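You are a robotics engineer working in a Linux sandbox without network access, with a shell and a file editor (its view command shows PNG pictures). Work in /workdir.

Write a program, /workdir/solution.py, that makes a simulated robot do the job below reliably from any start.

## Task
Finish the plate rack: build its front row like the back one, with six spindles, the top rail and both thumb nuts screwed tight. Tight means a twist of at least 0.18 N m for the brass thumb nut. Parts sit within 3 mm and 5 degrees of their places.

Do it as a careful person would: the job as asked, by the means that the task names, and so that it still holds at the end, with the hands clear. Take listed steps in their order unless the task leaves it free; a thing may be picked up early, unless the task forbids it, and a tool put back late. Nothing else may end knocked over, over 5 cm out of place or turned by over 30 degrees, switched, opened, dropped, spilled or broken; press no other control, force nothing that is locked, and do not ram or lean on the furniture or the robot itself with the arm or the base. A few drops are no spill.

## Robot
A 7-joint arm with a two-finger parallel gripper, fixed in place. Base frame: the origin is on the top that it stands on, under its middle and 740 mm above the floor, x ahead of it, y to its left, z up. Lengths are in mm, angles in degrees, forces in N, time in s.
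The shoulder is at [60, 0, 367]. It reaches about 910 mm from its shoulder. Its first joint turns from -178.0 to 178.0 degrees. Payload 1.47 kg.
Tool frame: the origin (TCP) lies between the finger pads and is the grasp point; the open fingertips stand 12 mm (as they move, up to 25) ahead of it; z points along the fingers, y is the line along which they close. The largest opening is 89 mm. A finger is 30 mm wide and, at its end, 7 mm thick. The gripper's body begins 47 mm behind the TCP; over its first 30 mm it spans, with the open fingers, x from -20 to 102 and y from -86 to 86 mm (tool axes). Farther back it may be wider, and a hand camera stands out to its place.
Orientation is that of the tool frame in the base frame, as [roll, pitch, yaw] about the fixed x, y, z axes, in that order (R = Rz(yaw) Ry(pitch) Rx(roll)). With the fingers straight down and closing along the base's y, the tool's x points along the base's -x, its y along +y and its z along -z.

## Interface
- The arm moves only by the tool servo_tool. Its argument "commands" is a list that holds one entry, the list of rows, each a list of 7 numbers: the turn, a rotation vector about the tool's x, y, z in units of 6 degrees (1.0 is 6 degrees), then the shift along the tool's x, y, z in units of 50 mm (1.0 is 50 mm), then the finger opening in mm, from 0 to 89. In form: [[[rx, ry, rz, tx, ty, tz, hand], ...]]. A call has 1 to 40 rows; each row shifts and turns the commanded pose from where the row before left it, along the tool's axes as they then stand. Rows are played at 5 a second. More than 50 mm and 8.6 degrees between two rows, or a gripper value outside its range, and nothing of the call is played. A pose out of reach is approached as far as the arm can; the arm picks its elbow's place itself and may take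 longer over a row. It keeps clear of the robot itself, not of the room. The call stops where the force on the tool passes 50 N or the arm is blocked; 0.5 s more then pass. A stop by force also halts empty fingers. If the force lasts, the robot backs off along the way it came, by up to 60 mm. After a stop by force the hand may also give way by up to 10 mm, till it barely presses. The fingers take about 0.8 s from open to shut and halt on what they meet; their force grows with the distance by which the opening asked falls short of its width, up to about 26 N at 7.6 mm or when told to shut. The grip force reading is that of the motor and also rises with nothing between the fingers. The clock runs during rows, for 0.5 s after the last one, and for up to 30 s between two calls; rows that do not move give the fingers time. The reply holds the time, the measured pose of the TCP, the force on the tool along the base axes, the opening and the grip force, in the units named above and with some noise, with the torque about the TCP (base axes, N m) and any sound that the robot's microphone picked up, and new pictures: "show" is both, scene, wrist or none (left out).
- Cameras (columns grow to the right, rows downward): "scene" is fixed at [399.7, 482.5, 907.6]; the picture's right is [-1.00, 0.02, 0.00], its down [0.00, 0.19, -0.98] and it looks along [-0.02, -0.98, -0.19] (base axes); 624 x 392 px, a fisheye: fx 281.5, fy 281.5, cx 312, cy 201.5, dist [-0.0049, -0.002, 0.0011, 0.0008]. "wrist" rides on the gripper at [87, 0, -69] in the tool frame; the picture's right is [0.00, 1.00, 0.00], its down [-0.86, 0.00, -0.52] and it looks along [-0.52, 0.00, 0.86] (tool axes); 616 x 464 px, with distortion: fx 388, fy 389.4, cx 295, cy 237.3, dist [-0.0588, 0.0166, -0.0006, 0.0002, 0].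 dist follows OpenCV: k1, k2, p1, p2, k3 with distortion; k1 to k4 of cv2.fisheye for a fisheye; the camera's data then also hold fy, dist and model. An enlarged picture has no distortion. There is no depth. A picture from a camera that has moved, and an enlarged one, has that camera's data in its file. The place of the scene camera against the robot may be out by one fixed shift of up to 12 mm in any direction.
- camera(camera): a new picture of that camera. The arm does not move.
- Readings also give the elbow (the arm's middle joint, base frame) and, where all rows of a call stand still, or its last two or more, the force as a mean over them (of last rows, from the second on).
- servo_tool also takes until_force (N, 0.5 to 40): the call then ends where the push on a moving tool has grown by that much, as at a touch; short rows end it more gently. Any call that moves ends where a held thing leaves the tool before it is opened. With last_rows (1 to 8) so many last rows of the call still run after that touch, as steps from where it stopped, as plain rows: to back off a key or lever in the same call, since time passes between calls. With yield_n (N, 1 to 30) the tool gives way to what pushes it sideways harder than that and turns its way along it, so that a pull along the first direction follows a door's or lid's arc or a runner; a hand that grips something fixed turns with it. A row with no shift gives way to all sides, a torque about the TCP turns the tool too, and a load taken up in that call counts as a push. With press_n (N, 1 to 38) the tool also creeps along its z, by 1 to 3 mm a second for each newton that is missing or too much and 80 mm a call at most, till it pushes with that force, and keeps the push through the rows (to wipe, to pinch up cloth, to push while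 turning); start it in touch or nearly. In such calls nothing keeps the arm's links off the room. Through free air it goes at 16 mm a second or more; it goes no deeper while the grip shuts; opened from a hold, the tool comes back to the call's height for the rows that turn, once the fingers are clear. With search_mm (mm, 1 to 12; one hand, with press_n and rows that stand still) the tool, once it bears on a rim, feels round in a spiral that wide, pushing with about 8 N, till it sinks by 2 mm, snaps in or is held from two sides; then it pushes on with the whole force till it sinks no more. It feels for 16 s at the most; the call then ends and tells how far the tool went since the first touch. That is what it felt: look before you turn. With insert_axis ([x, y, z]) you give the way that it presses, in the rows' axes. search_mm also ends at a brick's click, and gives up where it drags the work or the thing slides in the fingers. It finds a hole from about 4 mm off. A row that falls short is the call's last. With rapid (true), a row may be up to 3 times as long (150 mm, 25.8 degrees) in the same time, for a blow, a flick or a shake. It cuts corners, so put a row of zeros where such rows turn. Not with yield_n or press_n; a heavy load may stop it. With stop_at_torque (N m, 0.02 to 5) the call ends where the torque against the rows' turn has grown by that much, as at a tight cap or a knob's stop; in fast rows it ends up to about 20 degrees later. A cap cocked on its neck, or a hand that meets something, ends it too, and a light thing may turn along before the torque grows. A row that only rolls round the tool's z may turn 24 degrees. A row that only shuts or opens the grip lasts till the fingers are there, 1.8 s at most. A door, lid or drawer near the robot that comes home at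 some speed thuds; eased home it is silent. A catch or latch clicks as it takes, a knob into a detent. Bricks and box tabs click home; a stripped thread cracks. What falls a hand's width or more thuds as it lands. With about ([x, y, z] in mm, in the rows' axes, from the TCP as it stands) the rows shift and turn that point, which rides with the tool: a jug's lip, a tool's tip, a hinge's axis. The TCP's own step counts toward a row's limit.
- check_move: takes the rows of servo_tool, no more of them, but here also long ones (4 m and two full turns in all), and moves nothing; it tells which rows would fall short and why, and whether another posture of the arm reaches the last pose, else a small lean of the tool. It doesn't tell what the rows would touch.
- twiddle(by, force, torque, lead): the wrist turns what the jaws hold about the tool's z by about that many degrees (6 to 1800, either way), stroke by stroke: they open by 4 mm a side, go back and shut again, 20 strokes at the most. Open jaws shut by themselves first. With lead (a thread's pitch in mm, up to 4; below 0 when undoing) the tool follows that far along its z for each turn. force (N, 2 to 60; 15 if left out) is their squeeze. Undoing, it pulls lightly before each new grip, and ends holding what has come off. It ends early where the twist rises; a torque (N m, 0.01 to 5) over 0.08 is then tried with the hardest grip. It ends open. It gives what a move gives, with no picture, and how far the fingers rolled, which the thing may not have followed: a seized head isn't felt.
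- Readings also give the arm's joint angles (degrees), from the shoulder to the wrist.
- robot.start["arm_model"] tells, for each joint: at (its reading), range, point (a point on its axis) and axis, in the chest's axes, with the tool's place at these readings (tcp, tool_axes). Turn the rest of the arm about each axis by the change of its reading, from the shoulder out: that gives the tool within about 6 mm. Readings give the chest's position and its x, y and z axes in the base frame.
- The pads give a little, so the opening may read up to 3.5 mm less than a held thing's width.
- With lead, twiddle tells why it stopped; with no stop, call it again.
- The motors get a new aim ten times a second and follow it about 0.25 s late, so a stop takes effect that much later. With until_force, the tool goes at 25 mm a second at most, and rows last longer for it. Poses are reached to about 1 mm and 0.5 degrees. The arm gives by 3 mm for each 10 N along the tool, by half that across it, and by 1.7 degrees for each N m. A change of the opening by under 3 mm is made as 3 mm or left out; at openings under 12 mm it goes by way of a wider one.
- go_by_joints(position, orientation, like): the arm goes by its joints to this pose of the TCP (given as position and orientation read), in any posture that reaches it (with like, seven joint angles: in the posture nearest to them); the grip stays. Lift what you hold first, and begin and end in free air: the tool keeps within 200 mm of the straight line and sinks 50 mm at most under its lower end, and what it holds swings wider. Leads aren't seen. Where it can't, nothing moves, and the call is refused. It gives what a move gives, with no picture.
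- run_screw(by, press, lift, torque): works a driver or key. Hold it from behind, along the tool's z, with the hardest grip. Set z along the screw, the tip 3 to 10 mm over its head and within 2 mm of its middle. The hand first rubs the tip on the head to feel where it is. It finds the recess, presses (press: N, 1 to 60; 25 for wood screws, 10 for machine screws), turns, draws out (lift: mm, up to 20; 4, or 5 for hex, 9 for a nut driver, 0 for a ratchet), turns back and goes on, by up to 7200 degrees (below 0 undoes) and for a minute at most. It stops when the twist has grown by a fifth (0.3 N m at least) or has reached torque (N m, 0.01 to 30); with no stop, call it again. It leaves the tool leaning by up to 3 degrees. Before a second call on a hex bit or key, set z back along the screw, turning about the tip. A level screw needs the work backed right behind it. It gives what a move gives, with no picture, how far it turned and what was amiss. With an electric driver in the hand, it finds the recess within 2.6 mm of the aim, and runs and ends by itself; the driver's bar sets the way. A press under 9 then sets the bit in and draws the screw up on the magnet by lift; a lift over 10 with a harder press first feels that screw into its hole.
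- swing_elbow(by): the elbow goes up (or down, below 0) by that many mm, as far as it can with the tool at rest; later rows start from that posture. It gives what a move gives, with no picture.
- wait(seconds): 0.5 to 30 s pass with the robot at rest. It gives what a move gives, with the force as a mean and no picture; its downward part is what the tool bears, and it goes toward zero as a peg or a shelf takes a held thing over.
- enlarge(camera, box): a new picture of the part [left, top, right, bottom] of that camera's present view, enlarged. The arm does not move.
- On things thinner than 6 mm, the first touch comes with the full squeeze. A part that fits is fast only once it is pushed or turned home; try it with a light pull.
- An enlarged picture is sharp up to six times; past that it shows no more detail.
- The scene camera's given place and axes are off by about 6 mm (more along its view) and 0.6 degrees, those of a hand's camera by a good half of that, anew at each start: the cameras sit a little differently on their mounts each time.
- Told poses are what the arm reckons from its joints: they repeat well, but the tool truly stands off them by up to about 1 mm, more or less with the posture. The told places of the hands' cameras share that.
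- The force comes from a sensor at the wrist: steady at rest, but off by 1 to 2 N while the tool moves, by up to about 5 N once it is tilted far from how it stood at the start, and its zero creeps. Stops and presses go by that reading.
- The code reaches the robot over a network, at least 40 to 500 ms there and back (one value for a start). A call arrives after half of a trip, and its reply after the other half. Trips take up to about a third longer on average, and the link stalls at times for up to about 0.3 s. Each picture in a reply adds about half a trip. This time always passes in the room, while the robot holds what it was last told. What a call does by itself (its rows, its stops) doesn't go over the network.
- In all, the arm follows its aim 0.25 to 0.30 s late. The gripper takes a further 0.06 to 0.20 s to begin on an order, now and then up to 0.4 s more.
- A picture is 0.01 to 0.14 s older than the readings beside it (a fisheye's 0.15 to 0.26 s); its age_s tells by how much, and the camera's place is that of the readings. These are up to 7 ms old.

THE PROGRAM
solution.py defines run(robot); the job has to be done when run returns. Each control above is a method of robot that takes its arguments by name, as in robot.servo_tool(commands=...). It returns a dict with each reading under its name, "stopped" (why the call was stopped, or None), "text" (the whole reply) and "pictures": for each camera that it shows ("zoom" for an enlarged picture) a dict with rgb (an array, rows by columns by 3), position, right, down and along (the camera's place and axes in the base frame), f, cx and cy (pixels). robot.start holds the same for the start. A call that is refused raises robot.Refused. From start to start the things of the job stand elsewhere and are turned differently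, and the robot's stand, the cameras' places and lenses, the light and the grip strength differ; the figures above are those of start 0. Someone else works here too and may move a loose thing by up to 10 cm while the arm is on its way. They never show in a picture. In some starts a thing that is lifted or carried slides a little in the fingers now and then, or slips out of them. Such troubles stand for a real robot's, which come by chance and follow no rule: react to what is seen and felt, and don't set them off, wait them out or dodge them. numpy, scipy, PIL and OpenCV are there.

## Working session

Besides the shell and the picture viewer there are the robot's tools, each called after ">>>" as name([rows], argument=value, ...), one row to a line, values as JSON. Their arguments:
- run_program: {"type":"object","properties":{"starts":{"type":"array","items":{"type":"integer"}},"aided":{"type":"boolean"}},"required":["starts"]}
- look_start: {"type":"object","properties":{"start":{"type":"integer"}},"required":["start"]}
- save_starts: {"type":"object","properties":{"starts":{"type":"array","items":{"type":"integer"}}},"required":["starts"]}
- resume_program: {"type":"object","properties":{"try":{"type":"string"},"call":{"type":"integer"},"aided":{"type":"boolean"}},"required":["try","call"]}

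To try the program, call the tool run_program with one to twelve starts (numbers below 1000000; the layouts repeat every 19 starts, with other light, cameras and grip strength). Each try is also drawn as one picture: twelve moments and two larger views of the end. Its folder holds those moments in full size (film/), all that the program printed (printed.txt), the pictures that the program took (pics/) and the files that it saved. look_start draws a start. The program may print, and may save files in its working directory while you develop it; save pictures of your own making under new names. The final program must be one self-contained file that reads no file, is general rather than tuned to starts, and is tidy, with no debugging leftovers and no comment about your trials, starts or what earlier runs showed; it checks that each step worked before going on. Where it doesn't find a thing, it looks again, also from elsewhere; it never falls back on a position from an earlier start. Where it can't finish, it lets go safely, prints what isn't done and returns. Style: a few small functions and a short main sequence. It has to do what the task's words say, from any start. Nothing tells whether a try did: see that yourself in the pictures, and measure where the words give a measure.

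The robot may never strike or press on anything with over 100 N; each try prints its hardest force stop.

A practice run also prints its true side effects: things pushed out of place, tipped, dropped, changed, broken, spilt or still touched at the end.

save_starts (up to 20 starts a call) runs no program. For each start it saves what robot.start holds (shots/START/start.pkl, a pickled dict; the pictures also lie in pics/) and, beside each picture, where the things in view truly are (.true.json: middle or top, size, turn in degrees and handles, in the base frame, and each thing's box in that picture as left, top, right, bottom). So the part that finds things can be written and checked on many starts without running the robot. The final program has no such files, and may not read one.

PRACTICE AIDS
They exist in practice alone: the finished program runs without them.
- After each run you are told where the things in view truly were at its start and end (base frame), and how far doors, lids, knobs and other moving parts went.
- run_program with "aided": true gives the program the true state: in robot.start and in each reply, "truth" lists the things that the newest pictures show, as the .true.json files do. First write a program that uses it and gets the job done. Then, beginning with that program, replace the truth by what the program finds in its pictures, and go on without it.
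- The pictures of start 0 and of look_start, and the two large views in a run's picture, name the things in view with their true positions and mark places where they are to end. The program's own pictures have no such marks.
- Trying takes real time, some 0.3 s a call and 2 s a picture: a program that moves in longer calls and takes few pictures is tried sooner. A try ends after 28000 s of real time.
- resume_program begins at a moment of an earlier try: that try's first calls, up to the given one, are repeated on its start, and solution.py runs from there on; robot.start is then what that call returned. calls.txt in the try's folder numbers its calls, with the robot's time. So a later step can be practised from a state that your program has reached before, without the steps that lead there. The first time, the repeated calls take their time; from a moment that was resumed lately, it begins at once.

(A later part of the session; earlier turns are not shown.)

```bash
cd /workdir; for s in 213 217 223 222; do echo == $s; grep -E "DROP|TROUBLE|regrasp|fallen|  !" runs/057_start$s/log.txt | grep -v twiddle | cut -c1-210 | head -$([ $s = 222 ] && echo 40 || echo 9); done
```

```text
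== 213
[421 643s]   ! servo_tool ['play', 'play', 'move']  {'heard': 'thud'} [618.5, 319.6, 379.9] 28.4 
[421 643s] DROP thumb nut [141. -38. 245.]
[422 644s] TROUBLE the fingers are empty [141. -38. 245.] [('rail', [1.0, -60.0, 168.0], 0, 0), ('nut', [-146.0, -61.0, 185.0], -2, 0), ('nut', [158.0, -10.0, 29.0], 30, 0)]
[458 685s] fallen thumb nut 0.68 0.67 tilt 3.4 true-seen [-0.   1.8 -1.9] tilt 0
[460 691s] regrasp options 140 414
[468 691s] regrasp 4.9 3.2 1.5 leans [60, 60] tip at [10.2  0.  16.2] rest [-139.6 -150.2   -0. ] 0 [  66.   71. -126.]
[473 712s]   ! servo_tool ['play', 'play', 'move'] stopped in row 6: the held thing left the tool; the commanded pose is now the measured one {} [586.0, 345.6, 287.7] 0.0 
[473 712s] TROUBLE the fingers are empty [167.  -5. 153.] [('rail', [1.0, -60.0, 168.0], 0, 0), ('nut', [-146.0, -61.0, 185.0], -2, 0), ('nut', [184.0, -45.0, 12.0], 90, 90)]
[505 753s] fallen thumb nut 0.58 0.31 tilt 89.7 true-seen [-0.5  6.8 -0.1] tilt 90
== 217
[419 703s]   ! servo_tool ['play', 'play', 'move']  {'heard': 'thud'} [294.1, -56.6, 257.0] 28.4 
[419 703s] DROP thumb nut [168. -60. 244.]
[420 705s] TROUBLE the fingers are empty [147. -61. 244.] [('rail', [0.0, -61.0, 170.0], 0, 0), ('nut', [-147.0, -60.0, 187.0], 34, 0), ('nut', [212.0, -53.0, 14.0], 97, 90)]
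[456 749s] fallen thumb nut 0.49 0.25 tilt 95.3 true-seen [-0.9 -0.3 -0.8] tilt 90
[457 755s] regrasp options 0 0
[457 755s] TROUBLE the fallen thumb nut is out of reach [275. -77. 246.] [('rail', [0.0, -61.0, 170.0], 0, 0), ('nut', [-147.0, -61.0, 187.0], 34, 0), ('nut', [212.0, -54.0, 14.0], 97, 90)]
[487 794s] fallen thumb nut 0.43 0.28 tilt 102.4 true-seen [-0.  -0.2 -3.1] tilt 90
[488 797s] regrasp options 12 0
[488 797s] TROUBLE the fallen thumb nut is out of reach [275. -78. 246.] [('rail', [0.0, -61.0, 170.0], 0, 0), ('nut', [-147.0, -60.0, 187.0], 34, 0), ('nut', [212.0, -53.0, 14.0], 97, 90)]
== 223
[426 867s]   ! servo_tool ['play', 'play', 'move']  {'heard': 'thud'} [318.0, -256.9, 259.3] 28.7 
[426 867s] DROP thumb nut [149. -62. 246.]
[427 869s] TROUBLE the fingers are empty [149. -62. 246.] [('rail', [-1.0, -60.0, 169.0], 0, 0), ('nut', [-147.0, -60.0, 186.0], 87, 0), ('nut', [188.0, -72.0, 8.0], 136, 180)]
[469 936s] fallen thumb nut 0.63 0.66 tilt 178.3 true-seen [ 0.3 -0.5 -0.5] tilt 180
[470 943s] regrasp options 0 0
[470 943s] TROUBLE the fallen thumb nut is out of reach [237. -29. 246.] [('rail', [-1.0, -60.0, 169.0], 0, 0), ('nut', [-147.0, -60.0, 186.0], 87, 0), ('nut', [188.0, -71.0, 8.0], 136, 180)]
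[508 1010s] fallen thumb nut 0.73 0.74 tilt 179.4 true-seen [ 0.5 -0.2 -0.1] tilt 180
[509 1016s] regrasp options 0 0
[509 1016s] TROUBLE the fallen thumb nut is out of reach [239. -28. 245.] [('rail', [-1.0, -59.0, 169.0], 0, 0), ('nut', [-147.0, -60.0, 186.0], 87, 0), ('nut', [188.0, -71.0, 8.0], 136, 180)]
== 222
[396 716s]   ! servo_tool ['play', 'play', 'move']  {'heard': 'thud'} [441.8, -62.6, 258.5] 28.4 
[396 716s] DROP thumb nut [148. -61. 245.]
[397 718s] TROUBLE the fingers are empty [148. -62. 245.] [('rail', [-1.0, -60.0, 169.0], 0, 0), ('nut', [-147.0, -60.0, 186.0], -120, 0), ('nut', [192.0, -70.0, 8.0], 35, 0)]
[434 769s] fallen thumb nut 0.82 0.85 tilt 1.9 true-seen [ 0.7  0.6 -0.7] tilt 0
[454 805s]   ! servo_tool ['play', 'play', 'move']  {'heard': 'thud'} [434.7, -68.8, 258.5] 28.8 
[454 805s] DROP thumb nut [157. -63. 245.]
[455 807s] TROUBLE the fingers are empty [146. -64. 244.] [('rail', [-1.0, -60.0, 169.0], 0, 0), ('nut', [-147.0, -60.0, 186.0], -120, 0), ('nut', [208.0, -95.0, 8.0], 10, 180)]
[494 862s] fallen thumb nut 0.77 0.78 tilt 179.6 true-seen [ 0.2  0.6 -0.2] tilt 180
[495 868s] regrasp options 25 75
[498 868s] regrasp 13.5 5.3 4.5 leans [-30, 40] tip at [10.2  0.   8.1] rest [246.8  72.   39.6] 110 [  30.   69. -153.]
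[546 963s] fallen thumb nut 0.68 0.28 tilt 109.8 true-seen [ 0.5  0.7 -1.3] tilt 106
[547 970s] regrasp options 1049 549
[550 970s] regrasp 12.2 2.6 2.3 leans [0, -50] tip at [-0.8 -0.  21.4] rest [-146.5 -156.4    7.7] 60 [-38.  84. -36.]
[598 1074s] fallen thumb nut 0.76 0.75 tilt 0.4 true-seen [ 0.9  0.9 -0.6] tilt 0
[613 1102s]   ! servo_tool ['play', 'play', 'move'] stopped in row 13: the held thing left the tool; the commanded pose is now the measured on {'heard': 'thud'} [549.2, 105.8, 256.8] 0.0 
[613 1102s] TROUBLE the fingers are empty [ -48. -101.  243.] [('rail', [-1.0, -60.0, 169.0], 0, 0), ('nut', [-147.0, -60.0, 186.0], -120, 0), ('nut', [-126.0, -113.0, 13.0], 109, 74)]
[653 1156s] fallen thumb nut 0.22 0.16 tilt 131.1 true-seen [104.  278.9 -12.6] tilt 0
[668 1183s] fallen thumb nut 0.57 0.28 tilt 96.0 true-seen [0.3 1.2 0. ] tilt 90
[669 1189s] regrasp options 33 87
[672 1189s] regrasp 16.3 8.7 3.9 leans [-30, 17] tip at [ 0.2 -0.2 -0.5] rest [-245.8 -157.2    6.3] 50 [-27.  25.  65.]
[717 1279s] fallen thumb nut 0.78 0.77 tilt 4.0 true-seen [ 0.5  0.  -1.3] tilt 0
[744 1326s] TROUBLE the thumb nut does not sit in its place [147. -60. 275.] [('rail', [10.0, -60.0, 169.0], 0, 0), ('nut', [-135.0, -60.0, 186.0], -120, 0), ('nut', [145.0, -58.0, 189.0], 60, 30)]
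[805 1422s] fallen thumb nut 0.71 0.37 tilt 30.0 true-seen [ 0.4 -0.2 -0.4] tilt 30
[806 1428s] regrasp options 5004 10501
[809 1428s] regrasp 0.7 0.7 0.7 leans [-30, -1] tip at [-0.1 -0.   2.5] rest [-151.4 -150.1   -0. ] 0 [ 1. 32. 20.]
[841 1521s]   ! servo_tool ['play', 'play', 'move'] stopped in row 6: the held thing left the tool; the commanded pose is now the measured one {} [580.7, 210.3, 103.6] 0.0 
[841 1521s] TROUBLE the fingers are empty [-157. -150.   90.] [('rail', [-1.0, -60.0, 169.0], 0, 0), ('nut', [-147.0, -60.0, 186.0], -120, 0), ('nut', [-152.0, -146.0, 8.0], 42, 0)]
[876 1570s] fallen thumb nut 0.82 0.8 tilt 1.4 true-seen [ 0.2 -0.3 -0.7] tilt 0
```

```bash
cd /workdir; cat dev/calls.py; python dev/calls.py runs/057_start222 672 744 | grep -v check_move | cut -c1-190; sed -n '/^\[672/,/^\[744/p' runs/057_start222/log.txt | cut -c1-200
```

```text
import pickle,sys
D=pickle.load(open(sys.argv[1]+'/calls.pkl','rb'))
for c in D['calls']:
    if int(sys.argv[2])<=c['n']<=int(sys.argv[3]):
        r=c['r']; print(c['n'],c['name'],c['who'][:3],r.get('time_s'),r.get('position'),r.get('orientation'),r.get('ft_force'),r.get('opening'),(r.get('stopped') or '')[:50],r.get('heard',''),[(t['centre'],t['tilt']) for t in r.get('truth',[]) if t['tilt']])
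673 servo_tool ['play', 'play', 'move'] 1200.6 [593.6, 179.5, 73.6] [157.6, 28.0, 46.8] [-0.1, -0.1, 0.4] 33.1   [([598.0, 172.0, 27.0], 90)]
674 servo_tool ['play', 'play', 'move'] 1202.1 [593.5, 179.4, 73.7] [157.6, 28.0, 46.8] [0.1, 0.0, 0.7] 33.1   [([598.0, 172.0, 27.0], 90)]
675 servo_tool ['play', 'play', 'move'] 1203.6 [594.1, 178.4, 73.6] [157.6, 28.0, 46.8] [-0.2, 0.1, 0.4] 33.1   [([598.0, 172.0, 27.0], 90)]
676 servo_tool ['play', 'play', 'move'] 1205.0 [593.0, 178.2, 73.0] [157.6, 28.0, 46.8] [-0.1, 0.3, 0.5] 33.1   [([598.0, 172.0, 27.0], 90)]
677 servo_tool ['play', 'play', 'move'] 1206.5 [593.9, 178.2, 73.0] [157.6, 28.0, 46.8] [-0.4, -0.1, 0.5] 33.1   [([598.0, 172.0, 27.0], 90)]
678 servo_tool ['play', 'play', 'move'] 1207.9 [592.9, 178.2, 73.3] [157.6, 28.0, 46.8] [-0.1, 0.2, 0.5] 33.1   [([598.0, 172.0, 27.0], 90)]
679 servo_tool ['play', 'play', 'feel_down'] 1211.6 [593.9, 178.9, 48.4] [157.6, 28.1, 46.8] [-0.7, -0.4, 2.9] 33.1   [([598.0, 172.0, 27.0], 90)]
680 servo_tool ['play', 'play', 'grip'] 1213.2 [593.9, 179.1, 47.7] [157.6, 28.0, 46.8] [0.1, 0.4, 1.1] 25.2   [([598.0, 172.0, 27.0], 91)]
681 servo_tool ['play', 'play', 'move'] 1221.9 [639.4, 289.4, 102.0] [-179.7, -16.6, -13.8] [0.1, 0.0, 0.3] 25.2   [([655.0, 286.0, 82.0], 46)]
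682 servo_tool ['play', 'play', 'move'] 1223.5 [639.7, 289.3, 73.2] [-179.7, -16.6, -13.8] [0.2, -0.1, 0.1] 25.2   [([655.0, 286.0, 53.0], 46)]
683 servo_tool ['play', 'play', 'move'] 1224.9 [638.8, 289.4, 72.1] [-179.7, -16.7, -13.8] [0.2, -0.1, 0.2] 25.2   [([654.0, 286.0, 52.0], 46)]
684 servo_tool ['play', 'play', 'feel_down'] 1230.6 [638.6, 290.1, 44.8] [-179.7, -16.7, -13.8] [-0.1, 0.3, 1.1] 25.2 stopped in row 25: the force on the tool changed b  [([654.0, 287.0, 25.
685 servo_tool ['play', 'play', 'grip'] 1232.2 [638.6, 290.1, 44.8] [-179.7, -16.7, -13.8] [0.0, 0.3, 0.4] 39.2   []
690 servo_tool ['play', 'play', 'move'] 1236.3 [638.5, 289.7, 261.6] [-179.7, -16.7, -13.9] [0.1, 0.2, 0.6] 39.2   []
692 servo_tool ['play', 'play', 'move'] 1239.4 [614.9, 273.9, 350.4] [179.8, -30.3, 26.2] [0.0, 0.2, 0.5] 88.9   []
693 camera ['look', 'ring', 'search'] None None None None None   []
695 servo_tool ['play', 'play', 'move'] 1244.5 [604.9, 368.4, 338.0] [-179.9, -5.8, 115.9] [0.0, 0.3, 0.2] 88.9   []
696 camera ['look', 'ring', 'search'] None None None None None   []
698 servo_tool ['play', 'play', 'move'] 1249.1 [689.5, 310.9, 347.8] [179.8, -13.9, 26.2] [0.2, 0.1, 0.4] 88.9   []
699 camera ['look', 'ring', 'search'] None None None None None   []
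701 servo_tool ['play', 'play', 'move'] 1253.7 [686.2, 207.4, 338.0] [-179.9, -6.0, -63.8] [-0.1, 0.3, 0.2] 88.9   []
702 swing_elbow ['level_elbow', 'ring', 'search'] 1255.0 [686.7, 206.9, 338.0] [180.0, -6.2, -63.8] [-0.1, -0.3, 0.8] 88.9   []
703 camera ['look', 'ring', 'search'] None None None None None   []
705 servo_tool ['play', 'play', 'move'] 1261.2 [579.9, 256.9, 258.9] [179.7, -38.0, 26.3] [-0.1, 0.2, 0.8] 88.9   []
706 enlarge ['zoom', 'ring', 'search'] None None None None None   []
708 servo_tool ['play', 'play', 'move'] 1266.5 [616.2, 344.0, 258.4] [-179.8, -5.9, 116.0] [-0.3, 0.0, 0.2] 88.9   []
709 swing_elbow ['level_elbow', 'ring', 'search'] 1268.0 [616.3, 344.1, 258.3] [-179.8, -5.9, 116.0] [0.1, 0.4, 0.4] 88.9   []
710 enlarge ['zoom', 'ring', 'search'] None None None None None   []
712 servo_tool ['play', 'play', 'move'] 1272.6 [673.5, 302.4, 259.6] [179.8, -13.9, 26.2] [-0.1, 0.2, 0.5] 88.9   []
713 enlarge ['zoom', 'ring', 'search'] None None None None None   []
715 servo_tool ['play', 'play', 'move'] 1277.3 [674.9, 229.9, 259.1] [179.8, -6.2, -63.8] [-0.3, 0.2, 0.6] 88.9   []
716 swing_elbow ['level_elbow', 'ring', 'search'] 1278.7 [674.9, 230.6, 259.3] [179.9, -6.2, -63.7] [0.0, 0.1, 0.6] 88.9   []
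717 enlarge ['zoom', 'ring', 'search'] None None None None None   []
718 servo_tool ['play', 'play', 'grip'] 1284.7 [675.0, 230.3, 258.8] [179.8, -6.2, -63.7] [0.2, 0.1, 0.5] 42.1   []
721 servo_tool ['play', 'play', 'grip'] 1286.7 [675.0, 230.3, 258.8] [179.8, -6.2, -63.7] [0.1, 0.1, 0.3] 42.1   []
724 servo_tool ['play', 'play', 'move'] 1290.5 [645.5, 288.3, 259.1] [179.9, -0.1, 0.0] [0.2, 0.2, 0.3] 42.1   []
725 servo_tool ['play', 'play', 'move'] 1292.5 [644.9, 287.4, 102.5] [179.9, -0.1, 0.0] [-0.3, 0.4, 0.3] 42.1   []
726 camera ['look', 'take', 'put_on_top'] None None None None None   []
727 servo_tool ['play', 'play', 'move'] 1294.6 [646.4, 287.0, 87.3] [179.9, -0.1, 0.0] [-0.1, 0.0, 0.1] 42.1   []
728 servo_tool ['play', 'play', 'move'] 1296.1 [646.8, 289.5, 87.4] [179.9, -0.1, 0.0] [-0.1, 0.3, 0.2] 42.1   []
729 servo_tool ['play', 'play', 'move'] 1297.5 [645.7, 288.4, 87.5] [179.9, -0.1, 0.0] [0.2, 0.3, 0.3] 42.1   []
730 servo_tool ['play', 'play', 'move'] 1299.0 [646.5, 288.1, 87.3] [179.9, -0.1, 0.0] [0.0, 0.3, 0.4] 42.1   []
731 servo_tool ['play', 'play', 'move'] 1300.4 [646.5, 289.3, 87.2] [179.9, -0.1, 0.0] [0.0, 0.1, 0.4] 42.1   []
732 servo_tool ['play', 'play', 'feel_down'] 1303.0 [646.1, 289.3, 42.2] [179.9, 0.0, 0.0] [-0.3, 0.2, 0.1] 42.1   []
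733 servo_tool ['play', 'play', 'grip'] 1304.6 [646.1, 289.2, 42.5] [179.9, -0.1, 0.0] [-0.4, -0.3, 1.5] 25.9   []
734 servo_tool ['play', 'play', 'move'] 1306.9 [646.0, 289.4, 102.6] [179.9, -0.1, 0.0] [0.2, 0.1, -0.2] 25.9   []
735 servo_tool ['play', 'play', 'move'] 1313.5 [431.5, -55.0, 254.4] [179.8, -0.1, -28.7] [0.2, 0.4, -0.1] 25.9   []
736 enlarge ['zoom', 'measure_held', 'seat'] None None None None None   []
737 enlarge ['zoom', 'measure_socket', 'seat'] None None None None None   []
738 servo_tool ['play', 'play', 'move'] 1316.4 [442.5, -61.1, 236.7] [-180.0, -0.5, -28.7] [0.0, -0.1, -0.1] 25.9   []
739 servo_tool ['play', 'play', 'move'] 1317.8 [443.7, -62.3, 235.4] [-180.0, -0.6, -28.7] [-0.1, 0.0, -0.2] 25.9   []
740 servo_tool ['play', 'play', 'feel_down'] 1320.5 [444.2, -63.1, 229.2] [179.9, -0.5, -28.7] [-0.2, -1.1, 0.4] 25.9 stopped in row 9: the force on the tool changed by  []
741 servo_tool ['play', 'play', 'feel_down'] 1322.6 [444.4, -64.0, 228.4] [179.7, -0.7, -28.9] [-0.7, -2.4, 1.8] 25.9 stopped in row 6: the force on the tool changed by  []
742 servo_tool ['play', 'play', 'grip'] 1324.0 [444.3, -62.6, 228.1] [179.7, -0.7, -28.8] [0.1, 0.3, 0.4] 40.0   [([446.0, -63.0, 203.0], 30)]
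743 servo_tool ['play', 'play', 'move'] 1325.7 [444.0, -62.8, 288.6] [179.7, -0.7, -28.8] [0.1, 0.3, 0.0] 40.0   [([446.0, -63.0, 203.0], 30)]
744 enlarge ['zoom', 'confirm', 'seat'] None None None None None   [([446.0, -63.0, 203.0], 30)]
[672 1189s] regrasp 16.3 8.7 3.9 leans [-30, 17] tip at [ 0.2 -0.2 -0.5] rest [-245.8 -157.2    6.3] 50 [-27.  25.  65.]
[684 1231s] lowered thumb nut True 0.7 [-0.1, 0.3, 1.1]
[703 1255s] search thumb nut [-246. -157.    0.] 4 [[-246.0, -157.0, 9.0], [-247.0, -158.0, 17.0], [-246.0, -157.0, 2.0], [-248.0, -157.0, 25.0]]
[717 1279s] fallen thumb nut 0.78 0.77 tilt 4.0 true-seen [ 0.5  0.  -1.3] tilt 0
[720 1285s] option thumb nut 0 0.03 margin 4 r 653.0 lean 0.0 roll -0.0 at [0. 0. 2.] span 582.0 [ 0. 46. 26.]
[723 1287s] option thumb nut 0 0.03 margin 4 r 653.0 lean 0.0 roll -0.0 at [0. 0. 2.] span 582.0 [ 0. 46. 26.]
[726 1292s] hover thumb nut 0.91 [ 0.9 -0.   0. ]
[736 1314s] held thumb nut 0.99 [-0.  -0.3 -0. ] [-0.   0.3  0. ] true-seen [-0.5  1.5 -1.2] tilt 0
[737 1314s] socket 0.38 [ 3.7 -6.2 -0. ]
[740 1320s] lowered thumb nut True 4.1 [-0.2, -1.1, 0.4]
[741 1323s] lowered thumb nut True 3.3 [-0.7, -2.4, 1.8]
[744 1326s] confirm thumb nut 0.64 [ 7.5 -0.2 -0. ] true-seen [-5.2  0.1 -2.9] tilt 30
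```

```bash
cd /workdir && ls && ls src dev runs | head -150 && wc -l src/*.py dev/final_v10.py
```

```text
__pycache__
dev
pics
runs
shots
solution.py
src
start0
dev:
_resume.py
aided.py
base.py
body.pkl
build.sh
c_old.py
calls.py
cam.py
data.py
dbg.py
end.py
ends.py
exp_body.py
exp_drop.py
exp_held.py
exp_probe.py
exp_reach.py
exp_ring.py
exp_slid.py
exp_torque.py
fallen.pkl
fallen_0.pkl
fallen_1.pkl
final.py
final_v10.py
finder.py
lg.sh
mont.py
moved.py
old.py
resume.py
sheet.py
show.py
src_v1
src_v10
src_v2
src_v3
src_v4
src_v5
src_v6
src_v7
src_v8
src_v9
t1.py
t10.py
t11.py
t12.py
t13.py
t14.py
t15.py
t16.py
t17.py
t18.py
t19.py
t2.py
t20.py
t21.py
t22.py
t23.py
t3.py
t30.py
t31.py
t32.py
t33.py
t34.py
t35.py
t36.py
t37.py
t38.py
t4.py
t40.py
t41.py
t42.py
t43.py
t44.py
t45.py
t46.py
t47.py
t48.py
t49.py
t5.py
t50.py
t51.py
t52.py
t53.py
t54.py
t55.py
t56.py
t57.py
t58.py
t59.py
t6.py
t60.py
t61.py
t62.py
t63.py
t64.py
t65.py
t66.py
t67.py
t68.py
t69.py
t7.py
t70.py
t71.py
t72.py
t73.py
t74.py
t75.py
t76.py
t77.py
t8.py
t9.py
top.pkl
tw.py
vis.py

runs:
002_start1
003_start6
004_start6
005_start6
006_start6
007_start7
008_start5
009_start0
009_start13
009_start8
009_start9
010_start6
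011_start6
012_start6
013_start8
014_start6
015_start0
015_start11
015_start13
015_start17
015_start18
015_start4
015_start8
015_start9
016_start0
016_start1
016_start18
016_start2
016_start3
016_start9
017_start12
   130 src/a_head.py
   292 src/b_vision.py
   306 src/c_parts.py
   144 src/d_arm.py
   331 src/e_plan.py
    99 src/f_steps.py
   195 src/g_handling.py
    90 src/h_recovery.py
   106 src/i_job.py
  1650 dev/final_v10.py
  3343 total
```

```bash
cd /workdir && cat src/a_head.py src/b_vision.py
```

```text
"""Finish the plate rack: six spindles, the top rail and two thumb nuts.

Everything is found with the hand camera. The rack's holes and dowel ends locate the rack and
calibrate that camera. Each part is measured just before it is taken and again in the fingers
just before it is fitted. Poses are 4 x 4 matrices in the base frame; mm and degrees throughout.
"""
from itertools import combinations, product

import cv2
import numpy as np
from scipy import ndimage
from scipy.optimize import least_squares
from scipy.spatial import cKDTree
from scipy.spatial.transform import Rotation

# The kit. The rack's frame has x along the rows, y towards the finished row, z up from the mat.
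ROW = np.arange(-105.0, 106.0, 42.0)
FRONT, BACK, POST = -60.0, 60.0, 147.0
BASE_TOP, HOLE_FLOOR, RAIL_TOP, STUD_TIP = 22.0, 4.0, 178.0, 191.0
HOLES = np.array([[x, FRONT, BASE_TOP - 0.5] for x in ROW])
DOWELS = np.array([[x, BACK, RAIL_TOP] for x in ROW])
SPINDLE_LENGTH, RAIL_HEIGHT, NUT_HEIGHT = 172.0, 18.0, 16.0
TABLE, HOLDER_TOP, RAIL_REST = -14.0, 24.0, 10.0
NUT_LEAD_IN, THREAD_PITCH = 7.0, 1.0
TIGHT_TORQUE, FINAL_TORQUE = 0.2, 0.34
ATTEMPTS = 6
CLEAR = 245.0  # height of the TCP at which the empty hand passes over the whole kit

# The robot.
SHOULDER = np.array([60.0, 0.0, 367.0])
UPPER_ARM, FOREARM, FOREARM_KINK, WRIST_OFFSET, HAND_LENGTH = 297.7, 351.2, 12.75, 76.0, 247.0
PLINTH = (0.0, 47.0, 0.0), (260.0, 315.0, 100.0)
FINGERTIP = 25.2
CAMERA_TILT = 31.0
UP = np.array([0.0, 0.0, 1.0])


class Trouble(Exception):
    """A step did not work as it should."""


# ---------------------------------------------------------------- geometry

def pose(position=(0, 0, 0), turn=(0, 0, 0)):
    """A pose from a position and a rotation vector."""
    T = np.eye(4)
    T[:3, :3] = Rotation.from_rotvec(np.radians(turn)).as_matrix()
    T[:3, 3] = position
    return T


def upright(position, yaw):
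    return pose(position, (0, 0, yaw))


def pointing_down(position, yaw, lean=0.0, roll=0.0):
    """A tool pose with its x towards yaw and the fingers swung that way by lean, and sideways by roll."""
    return upright(position, yaw) @ pose(turn=(180 + roll, 0, 0)) @ pose(turn=(0, lean, 0))


def along(point, direction):
    """A pose at a point with its z along a direction and its y level."""
    return upright(point, heading(direction)) @ pose(turn=(0, 90 - elevation(direction), 0))


def raised(T, height):
    return pose(UP * height) @ T


def backed(T, distance):
    return T @ pose((0, 0, -distance))


def inverse(T):
    return np.linalg.inv(T)


def apply(T, points):
    return np.asarray(points, float) @ T[:3, :3].T + T[:3, 3]


def turn_of(T):
    return np.degrees(Rotation.from_matrix(T[:3, :3]).as_rotvec())


def heading(vector):
    return np.degrees(np.arctan2(vector[..., 1], vector[..., 0]))


def elevation(vector):
    return np.degrees(np.arctan2(vector[2], np.hypot(*vector[:2])))


def bearing(point):
    return heading(point - SHOULDER)


def radius(point):
    return np.hypot(*(point - SHOULDER)[:2])


def polar(distance, angle, z):
    return apply(upright((*SHOULDER[:2], z), angle), (distance, 0, 0))


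def wrapped(angle):
    return (angle + 180) % 360 - 180


def unit(vector):
    return vector / np.maximum(np.linalg.norm(vector, axis=-1, keepdims=True), 1e-9)


def dot(a, b):
    return np.sum(a * b, -1, keepdims=True)


def angle_about(axis, a, b):
    return np.degrees(np.arctan2(dot(np.cross(a, b), axis), dot(a, b)))[..., 0]


def distance(a, b):
    return np.linalg.norm((a - b)[:3, 3])


def in_world(poses, points):
    """Points of a body at each of a stack of its poses."""
    return points @ np.swapaxes(poses[..., :3, :3], -1, -2) + poses[..., None, :3, 3]


# ---------------------------------------------------------------- pictures

class View:
    """A picture of the hand camera, with the camera's corrected pose."""

    def __init__(self, picture, told, correction, opening=np.inf):
        self.rgb = picture["rgb"].astype(np.float32)
        self.light = np.log(self.rgb @ np.float32([0.5, 0.4, 0.1]) + 12)
        self.tint = np.log(cv2.GaussianBlur(self.rgb, (0, 0), 0.7) + 12)
        self.smooth = cv2.GaussianBlur(self.tint, (0, 0), 0.7)
        self.focal = np.array([picture["f"], picture.get("fy", picture["f"])])
        self.centre = np.array([picture["cx"], picture["cy"]])
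        self.dist = np.array(picture.get("dist", np.zeros(5)), float)
        self.told, self.opening = told, opening
        self.pose = told @ correction
        self.covered = np.zeros(self.light.shape, np.uint8)

    @property
    def eye(self):
        return self.pose[:3, 3]

    def project(self, points):
        local = (np.asarray(points, float) - self.eye) @ self.pose[:3, :3]
        x, y = np.moveaxis(np.clip(local[..., :2] / np.maximum(local[..., 2:], 1e-3), -2, 2), -1, 0)
        k1, k2, p1, p2, k3 = self.dist
        r2 = x * x + y * y
        gain = 1 + r2 * (k1 + r2 * (k2 + r2 * k3))
        bent = np.stack([x * gain + 2 * p1 * x * y + p2 * (r2 + 2 * x * x),
                         y * gain + 2 * p2 * x * y + p1 * (r2 + 2 * y * y)], -1)
        return bent * self.focal + self.centre

    def rays(self, pixels):
        bent = (np.reshape(pixels, (-1, 1, 2)) - self.centre) / self.focal
        flat = cv2.undistortPoints(bent, np.eye(3), self.dist).reshape(-1, 2)
        return np.column_stack([flat, np.ones(len(flat))]) @ self.pose[:3, :3].T

    def at_height(self, pixels, z):
        rays = self.rays(pixels)
        return self.eye + rays * ((z - self.eye[2]) / np.minimum(rays[:, 2:], -0.01))

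    def scale(self, points):
        """Pixels for each mm at these points."""
        return self.focal[0] / np.maximum((points - self.eye) @ self.pose[:3, 2], 1.0)

    def contains(self, pixels):
        """Whether pixels lie in the picture, clear of the fingers and of what is covered."""
        x, y = np.moveaxis((pixels - self.centre) / self.focal, -1, 0)
        inside = np.all((pixels > 2) & (pixels < np.array(self.light.shape[::-1]) - 3), -1)
        columns, rows = np.moveaxis(pixels.astype(int) * inside[..., None], -1, 0)
        beside = abs(x) - self.opening / 250
        return inside & (self.covered[rows, columns] == 0) & ((y < 0.1) | (beside < 0) | (beside > 0.05 + 0.8 * y))

    def cover(self, boxes, level):
        """Leaves out of the picture what the boxes hide of things that lie below a level."""
        for middle, half in boxes:
            corners = apply(middle, (half + 1) * list(product((-1, 1), repeat=3)))
            if corners[:, 2].max() > level:
                corners[:, 2] = np.maximum(corners[:, 2], level)
                cv2.fillConvexPoly(self.covered, cv2.convexHull(self.project(corners).astype(np.int32)), 1)

    def sample(self, layer, points):
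        return read(layer, self.project(points))


def read(layer, pixels):
    """The values of an image at a two-dimensional array of pixels."""
    return cv2.remap(layer, pixels.astype(np.float32), None, cv2.INTER_LINEAR,
                     borderMode=cv2.BORDER_REPLICATE)


def grid(xs, ys, z=0.0):
    x, y = np.meshgrid(xs, ys)
    return np.stack([x, y, np.full(x.shape, float(z))], -1)


def peaks(score, spacing, floor):
    """The indices of the local maxima of an array, best first."""
    found = np.argwhere((score == ndimage.maximum_filter(score, spacing)) & (score > floor))
    return found[np.argsort(-score[tuple(found.T)])]


def stand_out(layer, inside, around):
    """How much higher a layer is under one mask than under another, at each place."""
    return cv2.filter2D(layer, -1, np.float32(inside / inside.sum() - around / around.sum()))


# ---------------------------------------------------------------- round marks: holes and dowel ends

def blobs(view, sign):
    """Pixels and radii of the dark (sign -1) or light (sign 1) round spots in a picture."""
    sigmas = 2 * 1.3 ** np.arange(8)
    roundness = []
    for sigma in sigmas:
        smooth = cv2.GaussianBlur(-sign * view.light, (0, 0), sigma)
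        xx, yy, xy = (cv2.Sobel(smooth, -1, *order) / 4 for order in ((2, 0), (0, 2), (1, 1)))
        roundness.append(sigma ** 2 * ((xx + yy) / 2 - np.hypot((xx - yy) / 2, xy)))
    found = peaks(np.array(roundness), (5, 7, 7), 0.05)[:120]
    return found[:, :0:-1].astype(float), 1.41 * sigmas[found[:, 0]]


def level_rows(view, pixels, radii):
    """The two ends of every level row of six spots that has the spindles' spacing and size."""
    rays = view.rays(pixels)
    drop = np.maximum(-rays[:, 2], 0.05)
    spots, sizes = rays[:, :2] / drop[:, None], radii / view.focal[0] / drop
    a, b = np.triu_indices(len(spots), 1)
    depth = np.ptp(ROW) / np.maximum(np.linalg.norm(spots[a] - spots[b], axis=1), 1e-6)
    between = spots[a, None] + np.linspace(0.2, 0.8, 4)[:, None] * (spots[b] - spots[a])[:, None]
    misses = cKDTree(spots).query(between)[0] * depth[:, None]
    good = (((misses < 3).sum(1) >= 3) & (depth > 90) & (depth < 900)
            & (abs(sizes[a] * depth - 6.5) < 3.5) & (abs(sizes[b] * depth - 6.5) < 3.5))
    return [[view.eye + d * np.append(spots[k], -1) for k in (i, j)]
            for i, j, d in zip(a[good], b[good], depth[good])]


def spot_rack(view):
    """The likeliest pose of the rack in a picture, and how many of its twelve marks agree."""
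    kinds = [(marks, *blobs(view, sign)) for marks, sign in ((HOLES, -1), (DOWELS, 1))]
    kinds = [kind for kind in kinds if len(kind[1]) >= 5]

    def agreement(rack):
        total = 0.0
        for marks, pixels, _ in kinds:
            marks = apply(rack, marks)
            misses = cKDTree(view.at_height(pixels, marks[0, 2])).query(marks)[0]
            total += np.maximum(0, 1 - (misses / 12) ** 2).sum()
        return total

    guesses = [upright((a + b) / 2, heading(b - a) + flip) @ pose(-marks.mean(0))
               for marks, pixels, radii in kinds
               for a, b in level_rows(view, pixels, radii) for flip in (0, 180)]
    return max(((g, agreement(g)) for g in guesses), key=lambda g: g[1], default=(None, 0.0))


def find_disc(view, near, size, sign, reach):
    """The middle of a level dark or light disc of radius size within reach of a point, or None."""
    step = 0.5
    span = np.arange(-int((reach + 1.6 * size) / step), int((reach + 1.6 * size) / step) + 1) * step
    patch = grid(span, span)
    away = np.linalg.norm(patch, axis=-1)
    score = stand_out(sign * view.sample(view.light, near + patch), away < 0.9 * size,
                      (away > 1.1 * size) & (away < 1.45 * size))
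    middle = near + patch.reshape(-1, 3)[np.argmax(np.where(away <= reach, score, -9))]
    spokes, radii = circle(1.0, count=40)[0], np.linspace(0.55, 1.45, 37) * size
    terms = np.column_stack([spokes[:, :2], np.ones(len(spokes))])
    for _ in range(2):
        profiles = sign * view.sample(view.light, middle + spokes[:, None] * radii[:, None])
        fall = -ndimage.gaussian_filter1d(profiles, 2, order=1, mode="nearest")
        steepest = np.maximum(fall - 0.6 * fall.max(1, keepdims=True), 1e-9)
        rim, weight = steepest @ radii / steepest.sum(1), np.ones(len(spokes))
        for _ in range(5):
            dx, dy, found_size = np.linalg.lstsq(terms * weight[:, None], rim * weight, rcond=None)[0]
            error = rim - terms @ (dx, dy, found_size)
            weight = 1 / np.hypot(1, error / 0.25)
        middle = middle + (dx, dy, 0)
    clear = (abs(error) < 0.7) & (profiles[:, :8].mean(1) - profiles[:, -8:].mean(1) > 0.2)
    whole = view.contains(view.project(middle + size * spokes)).all()
    return middle if whole and clear.mean() > 0.8 and abs(found_size / size - 1) < 0.2 else None


def sighting(view, rack):
    """A view, the rack's marks that it shows near their places, and their pixels."""
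    pairs = [(mark, find_disc(view, apply(rack, mark), size, sign, 8))
             for marks, size, sign in ((HOLES, 6.0, -1), (DOWELS, 5.4, 1)) for mark in marks]
    pairs = np.reshape([pair for pair in pairs if pair[1] is not None], (-1, 2, 3))
    return view, pairs[:, 0], view.project(pairs[:, 1])


def calibrate(sightings, correction, rack, freedom):
    """The camera's correction and the rack's pose that fit the sightings best, and the misfit.

    freedom is how far the camera and the rack's height may be off."""
    def unpack(x):
        return correction @ pose(x[:3], x[3:6]), rack @ upright((*x[7:9], x[6]), x[9])

    def misfit(x):
        correction, placed = unpack(x)
        errors = [x[:7] * (1, 1, 1, 1, 1, 1, 0.1) / freedom]
        for view, marks, pixels in sightings:
            view.pose = view.told @ correction
            points = apply(placed, marks)
            errors.append(((view.project(points) - pixels) / view.scale(points)[:, None]).ravel())
        return np.concatenate(errors)

    best = least_squares(misfit, np.zeros(10), loss="soft_l1", f_scale=0.3)
    return *unpack(best.x), np.median(abs(best.fun[7:]))


# ---------------------------------------------------------------- outlines of the parts
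# An outline is a pair of arrays in the part's frame: points, and the directions along it there.

def circle(size, centre=(0, 0, 0), count=24, towards=0.0, arc=360.0):
    angles = np.radians(towards + arc * ((np.arange(count) + 0.5) / count - 0.5))
    spokes = np.column_stack([np.cos(angles), np.sin(angles), np.zeros(count)])
    return centre + size * spokes, np.cross(UP, spokes)


def line(start, end, count):
    return np.linspace(start, end, count), np.tile(unit(np.subtract(end, start, dtype=float)), (count, 1))


def joined(*outlines):
    return tuple(np.concatenate(arrays) for arrays in zip(*outlines))


def rectangle(length, width, z, counts):
    corners = np.array([(x * length / 2, y * width / 2, z) for x, y in ((-1, -1), (1, -1), (1, 1), (-1, 1))])
    return joined(*(line(a + 2 * unit(b - a), b - 2 * unit(b - a), count)
                    for a, b, count in zip(corners, np.roll(corners, -1, 0), 2 * counts)))


def flanks(eye, size, low, high, count):
    """The two edges of an upright cylinder as they are seen from eye."""
    side = size * unit(np.cross(UP, eye))
    return joined(*(line(s * side + UP * low, s * side + UP * high, count) for s in (-1, 1)))


def across(view, poses, outline):
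    """The pixels of an outline at each of the poses, and steps of one mm across it there."""
    points = in_world(poses, outline[0])
    pixels = view.project(points)
    tangent = unit(view.project(in_world(poses, outline[0] + 0.1 * outline[1])) - pixels)
    return pixels, tangent[..., ::-1] * (1, -1) * view.scale(points)[..., None]


def edge_support(view, poses, outline, width):
    """For each pose, from 0 to 1: how clearly the picture has edges along the outline, within width."""
    support = []
    for batch in np.array_split(poses, len(poses) // 4000 + 1):
        pixels, steps = across(view, batch, outline)
        over, along = (np.linalg.norm(read(view.smooth, pixels + step) - read(view.smooth, pixels - step), axis=-1)
                       for step in (width * steps, width * steps[..., ::-1] * (1, -1)))
        support.append(np.mean(np.maximum(over - along, 0) / (over + 0.08) * view.contains(pixels), -1))
    return np.concatenate(support)


def nearest_edges(view, T, outline, reach):
    """For each point of an outline: the pixel of the clearest edge nearby, the way across, a weight."""
    (pixels,), (steps,) = across(view, T[None], outline)
    offsets = np.linspace(-1.5 * reach, 1.5 * reach, 61)
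    profiles = read(view.rgb, pixels[:, None] + steps[:, None] * offsets[:, None])
    blur = max(2.0, 0.6 / (view.scale(apply(T, outline[0].mean(0))) * (offsets[1] - offsets[0])))
    slope = np.linalg.norm(ndimage.gaussian_filter1d(profiles, blur, 1, order=1, mode="nearest"), axis=-1)
    best = np.argmax(slope * np.exp(-0.5 * (offsets / reach) ** 2), 1)[:, None]
    height = np.take_along_axis(slope, best, 1)
    crest = np.maximum(slope - 0.7 * height, 1e-9) * (abs(np.arange(61) - best) <= 2 * blur)
    contrast = 2.5 * blur * height[:, 0] / (2 * profiles.mean((1, 2)) + 40)
    weight = contrast ** 2 / (contrast ** 2 + 0.06 ** 2) * view.contains(pixels)
    found = pixels + steps * (crest @ offsets / crest.sum(1))[:, None]
    return found, steps / (np.sum(steps ** 2, 1, keepdims=True) + 1e-9), weight


def fit_outline(views, shape, guess, freedom, reach=1.5):
    """The pose near guess at which shape(eye) lies on the pictures' edges, and the share that does.

    freedom tells how far the part may be off along and about each of its own axes."""
    outlines = [shape(apply(inverse(guess), view.eye)) for view in views]
    x = np.zeros(6)

    def placed(x):
        return guess @ pose(*(x * freedom).reshape(2, 3))

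    def gaps(x, edges):
        return np.concatenate([np.sum((view.project(apply(placed(x), outline[0])) - found) * way, 1)
                               for view, outline, (found, way, _) in zip(views, outlines, edges)])

    for within in (reach, 0.6 * reach, 0.4 * reach):
        edges = [nearest_edges(view, placed(x), outline, within) for view, outline in zip(views, outlines)]
        weight = np.concatenate([edge[2] for edge in edges])
        for _ in range(4):
            gap = gaps(x, edges)
            slopes = np.column_stack([(gaps(x + d, edges) - gap) / 0.01 for d in 0.01 * np.eye(6)])
            trust = weight / (1 + (gap / (0.3 * within)) ** 2) / 0.4 ** 2
            x = x - np.linalg.solve(slopes.T * trust @ slopes + np.eye(6), slopes.T * trust @ gap + x)
    seen = sum(view.contains(view.project(apply(placed(x), o[0]))).sum() for view, o in zip(views, outlines))
    return placed(x), np.sum(weight * (abs(gaps(x, edges)) < 0.3 * reach)) / max(seen, 20)


def refit(views, shape, guess, others, freedom, reach=2.0):
    """As fit_outline, but where that fits poorly it also tries the likeliest of some other poses."""
    best, share = fit_outline(views, shape, guess, freedom, reach)
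    if share > 0.75:
        return best, share
    support = sum(edge_support(view, others, shape(apply(inverse(guess), view.eye)), 1.0) for view in views)
    ends, fits = in_world(others, shape(UP)[0][::10]), [(best, share, 0.12)]
    for _ in range(6):
        k = np.argmax(support)
        fits.append((*fit_outline(views, shape, others[k], freedom, reach), 0.0))
        support[abs(ends - ends[k]).max((1, 2)) < 5] = 0
    return max(fits, key=lambda fit: fit[1] + fit[2])[:2]
```

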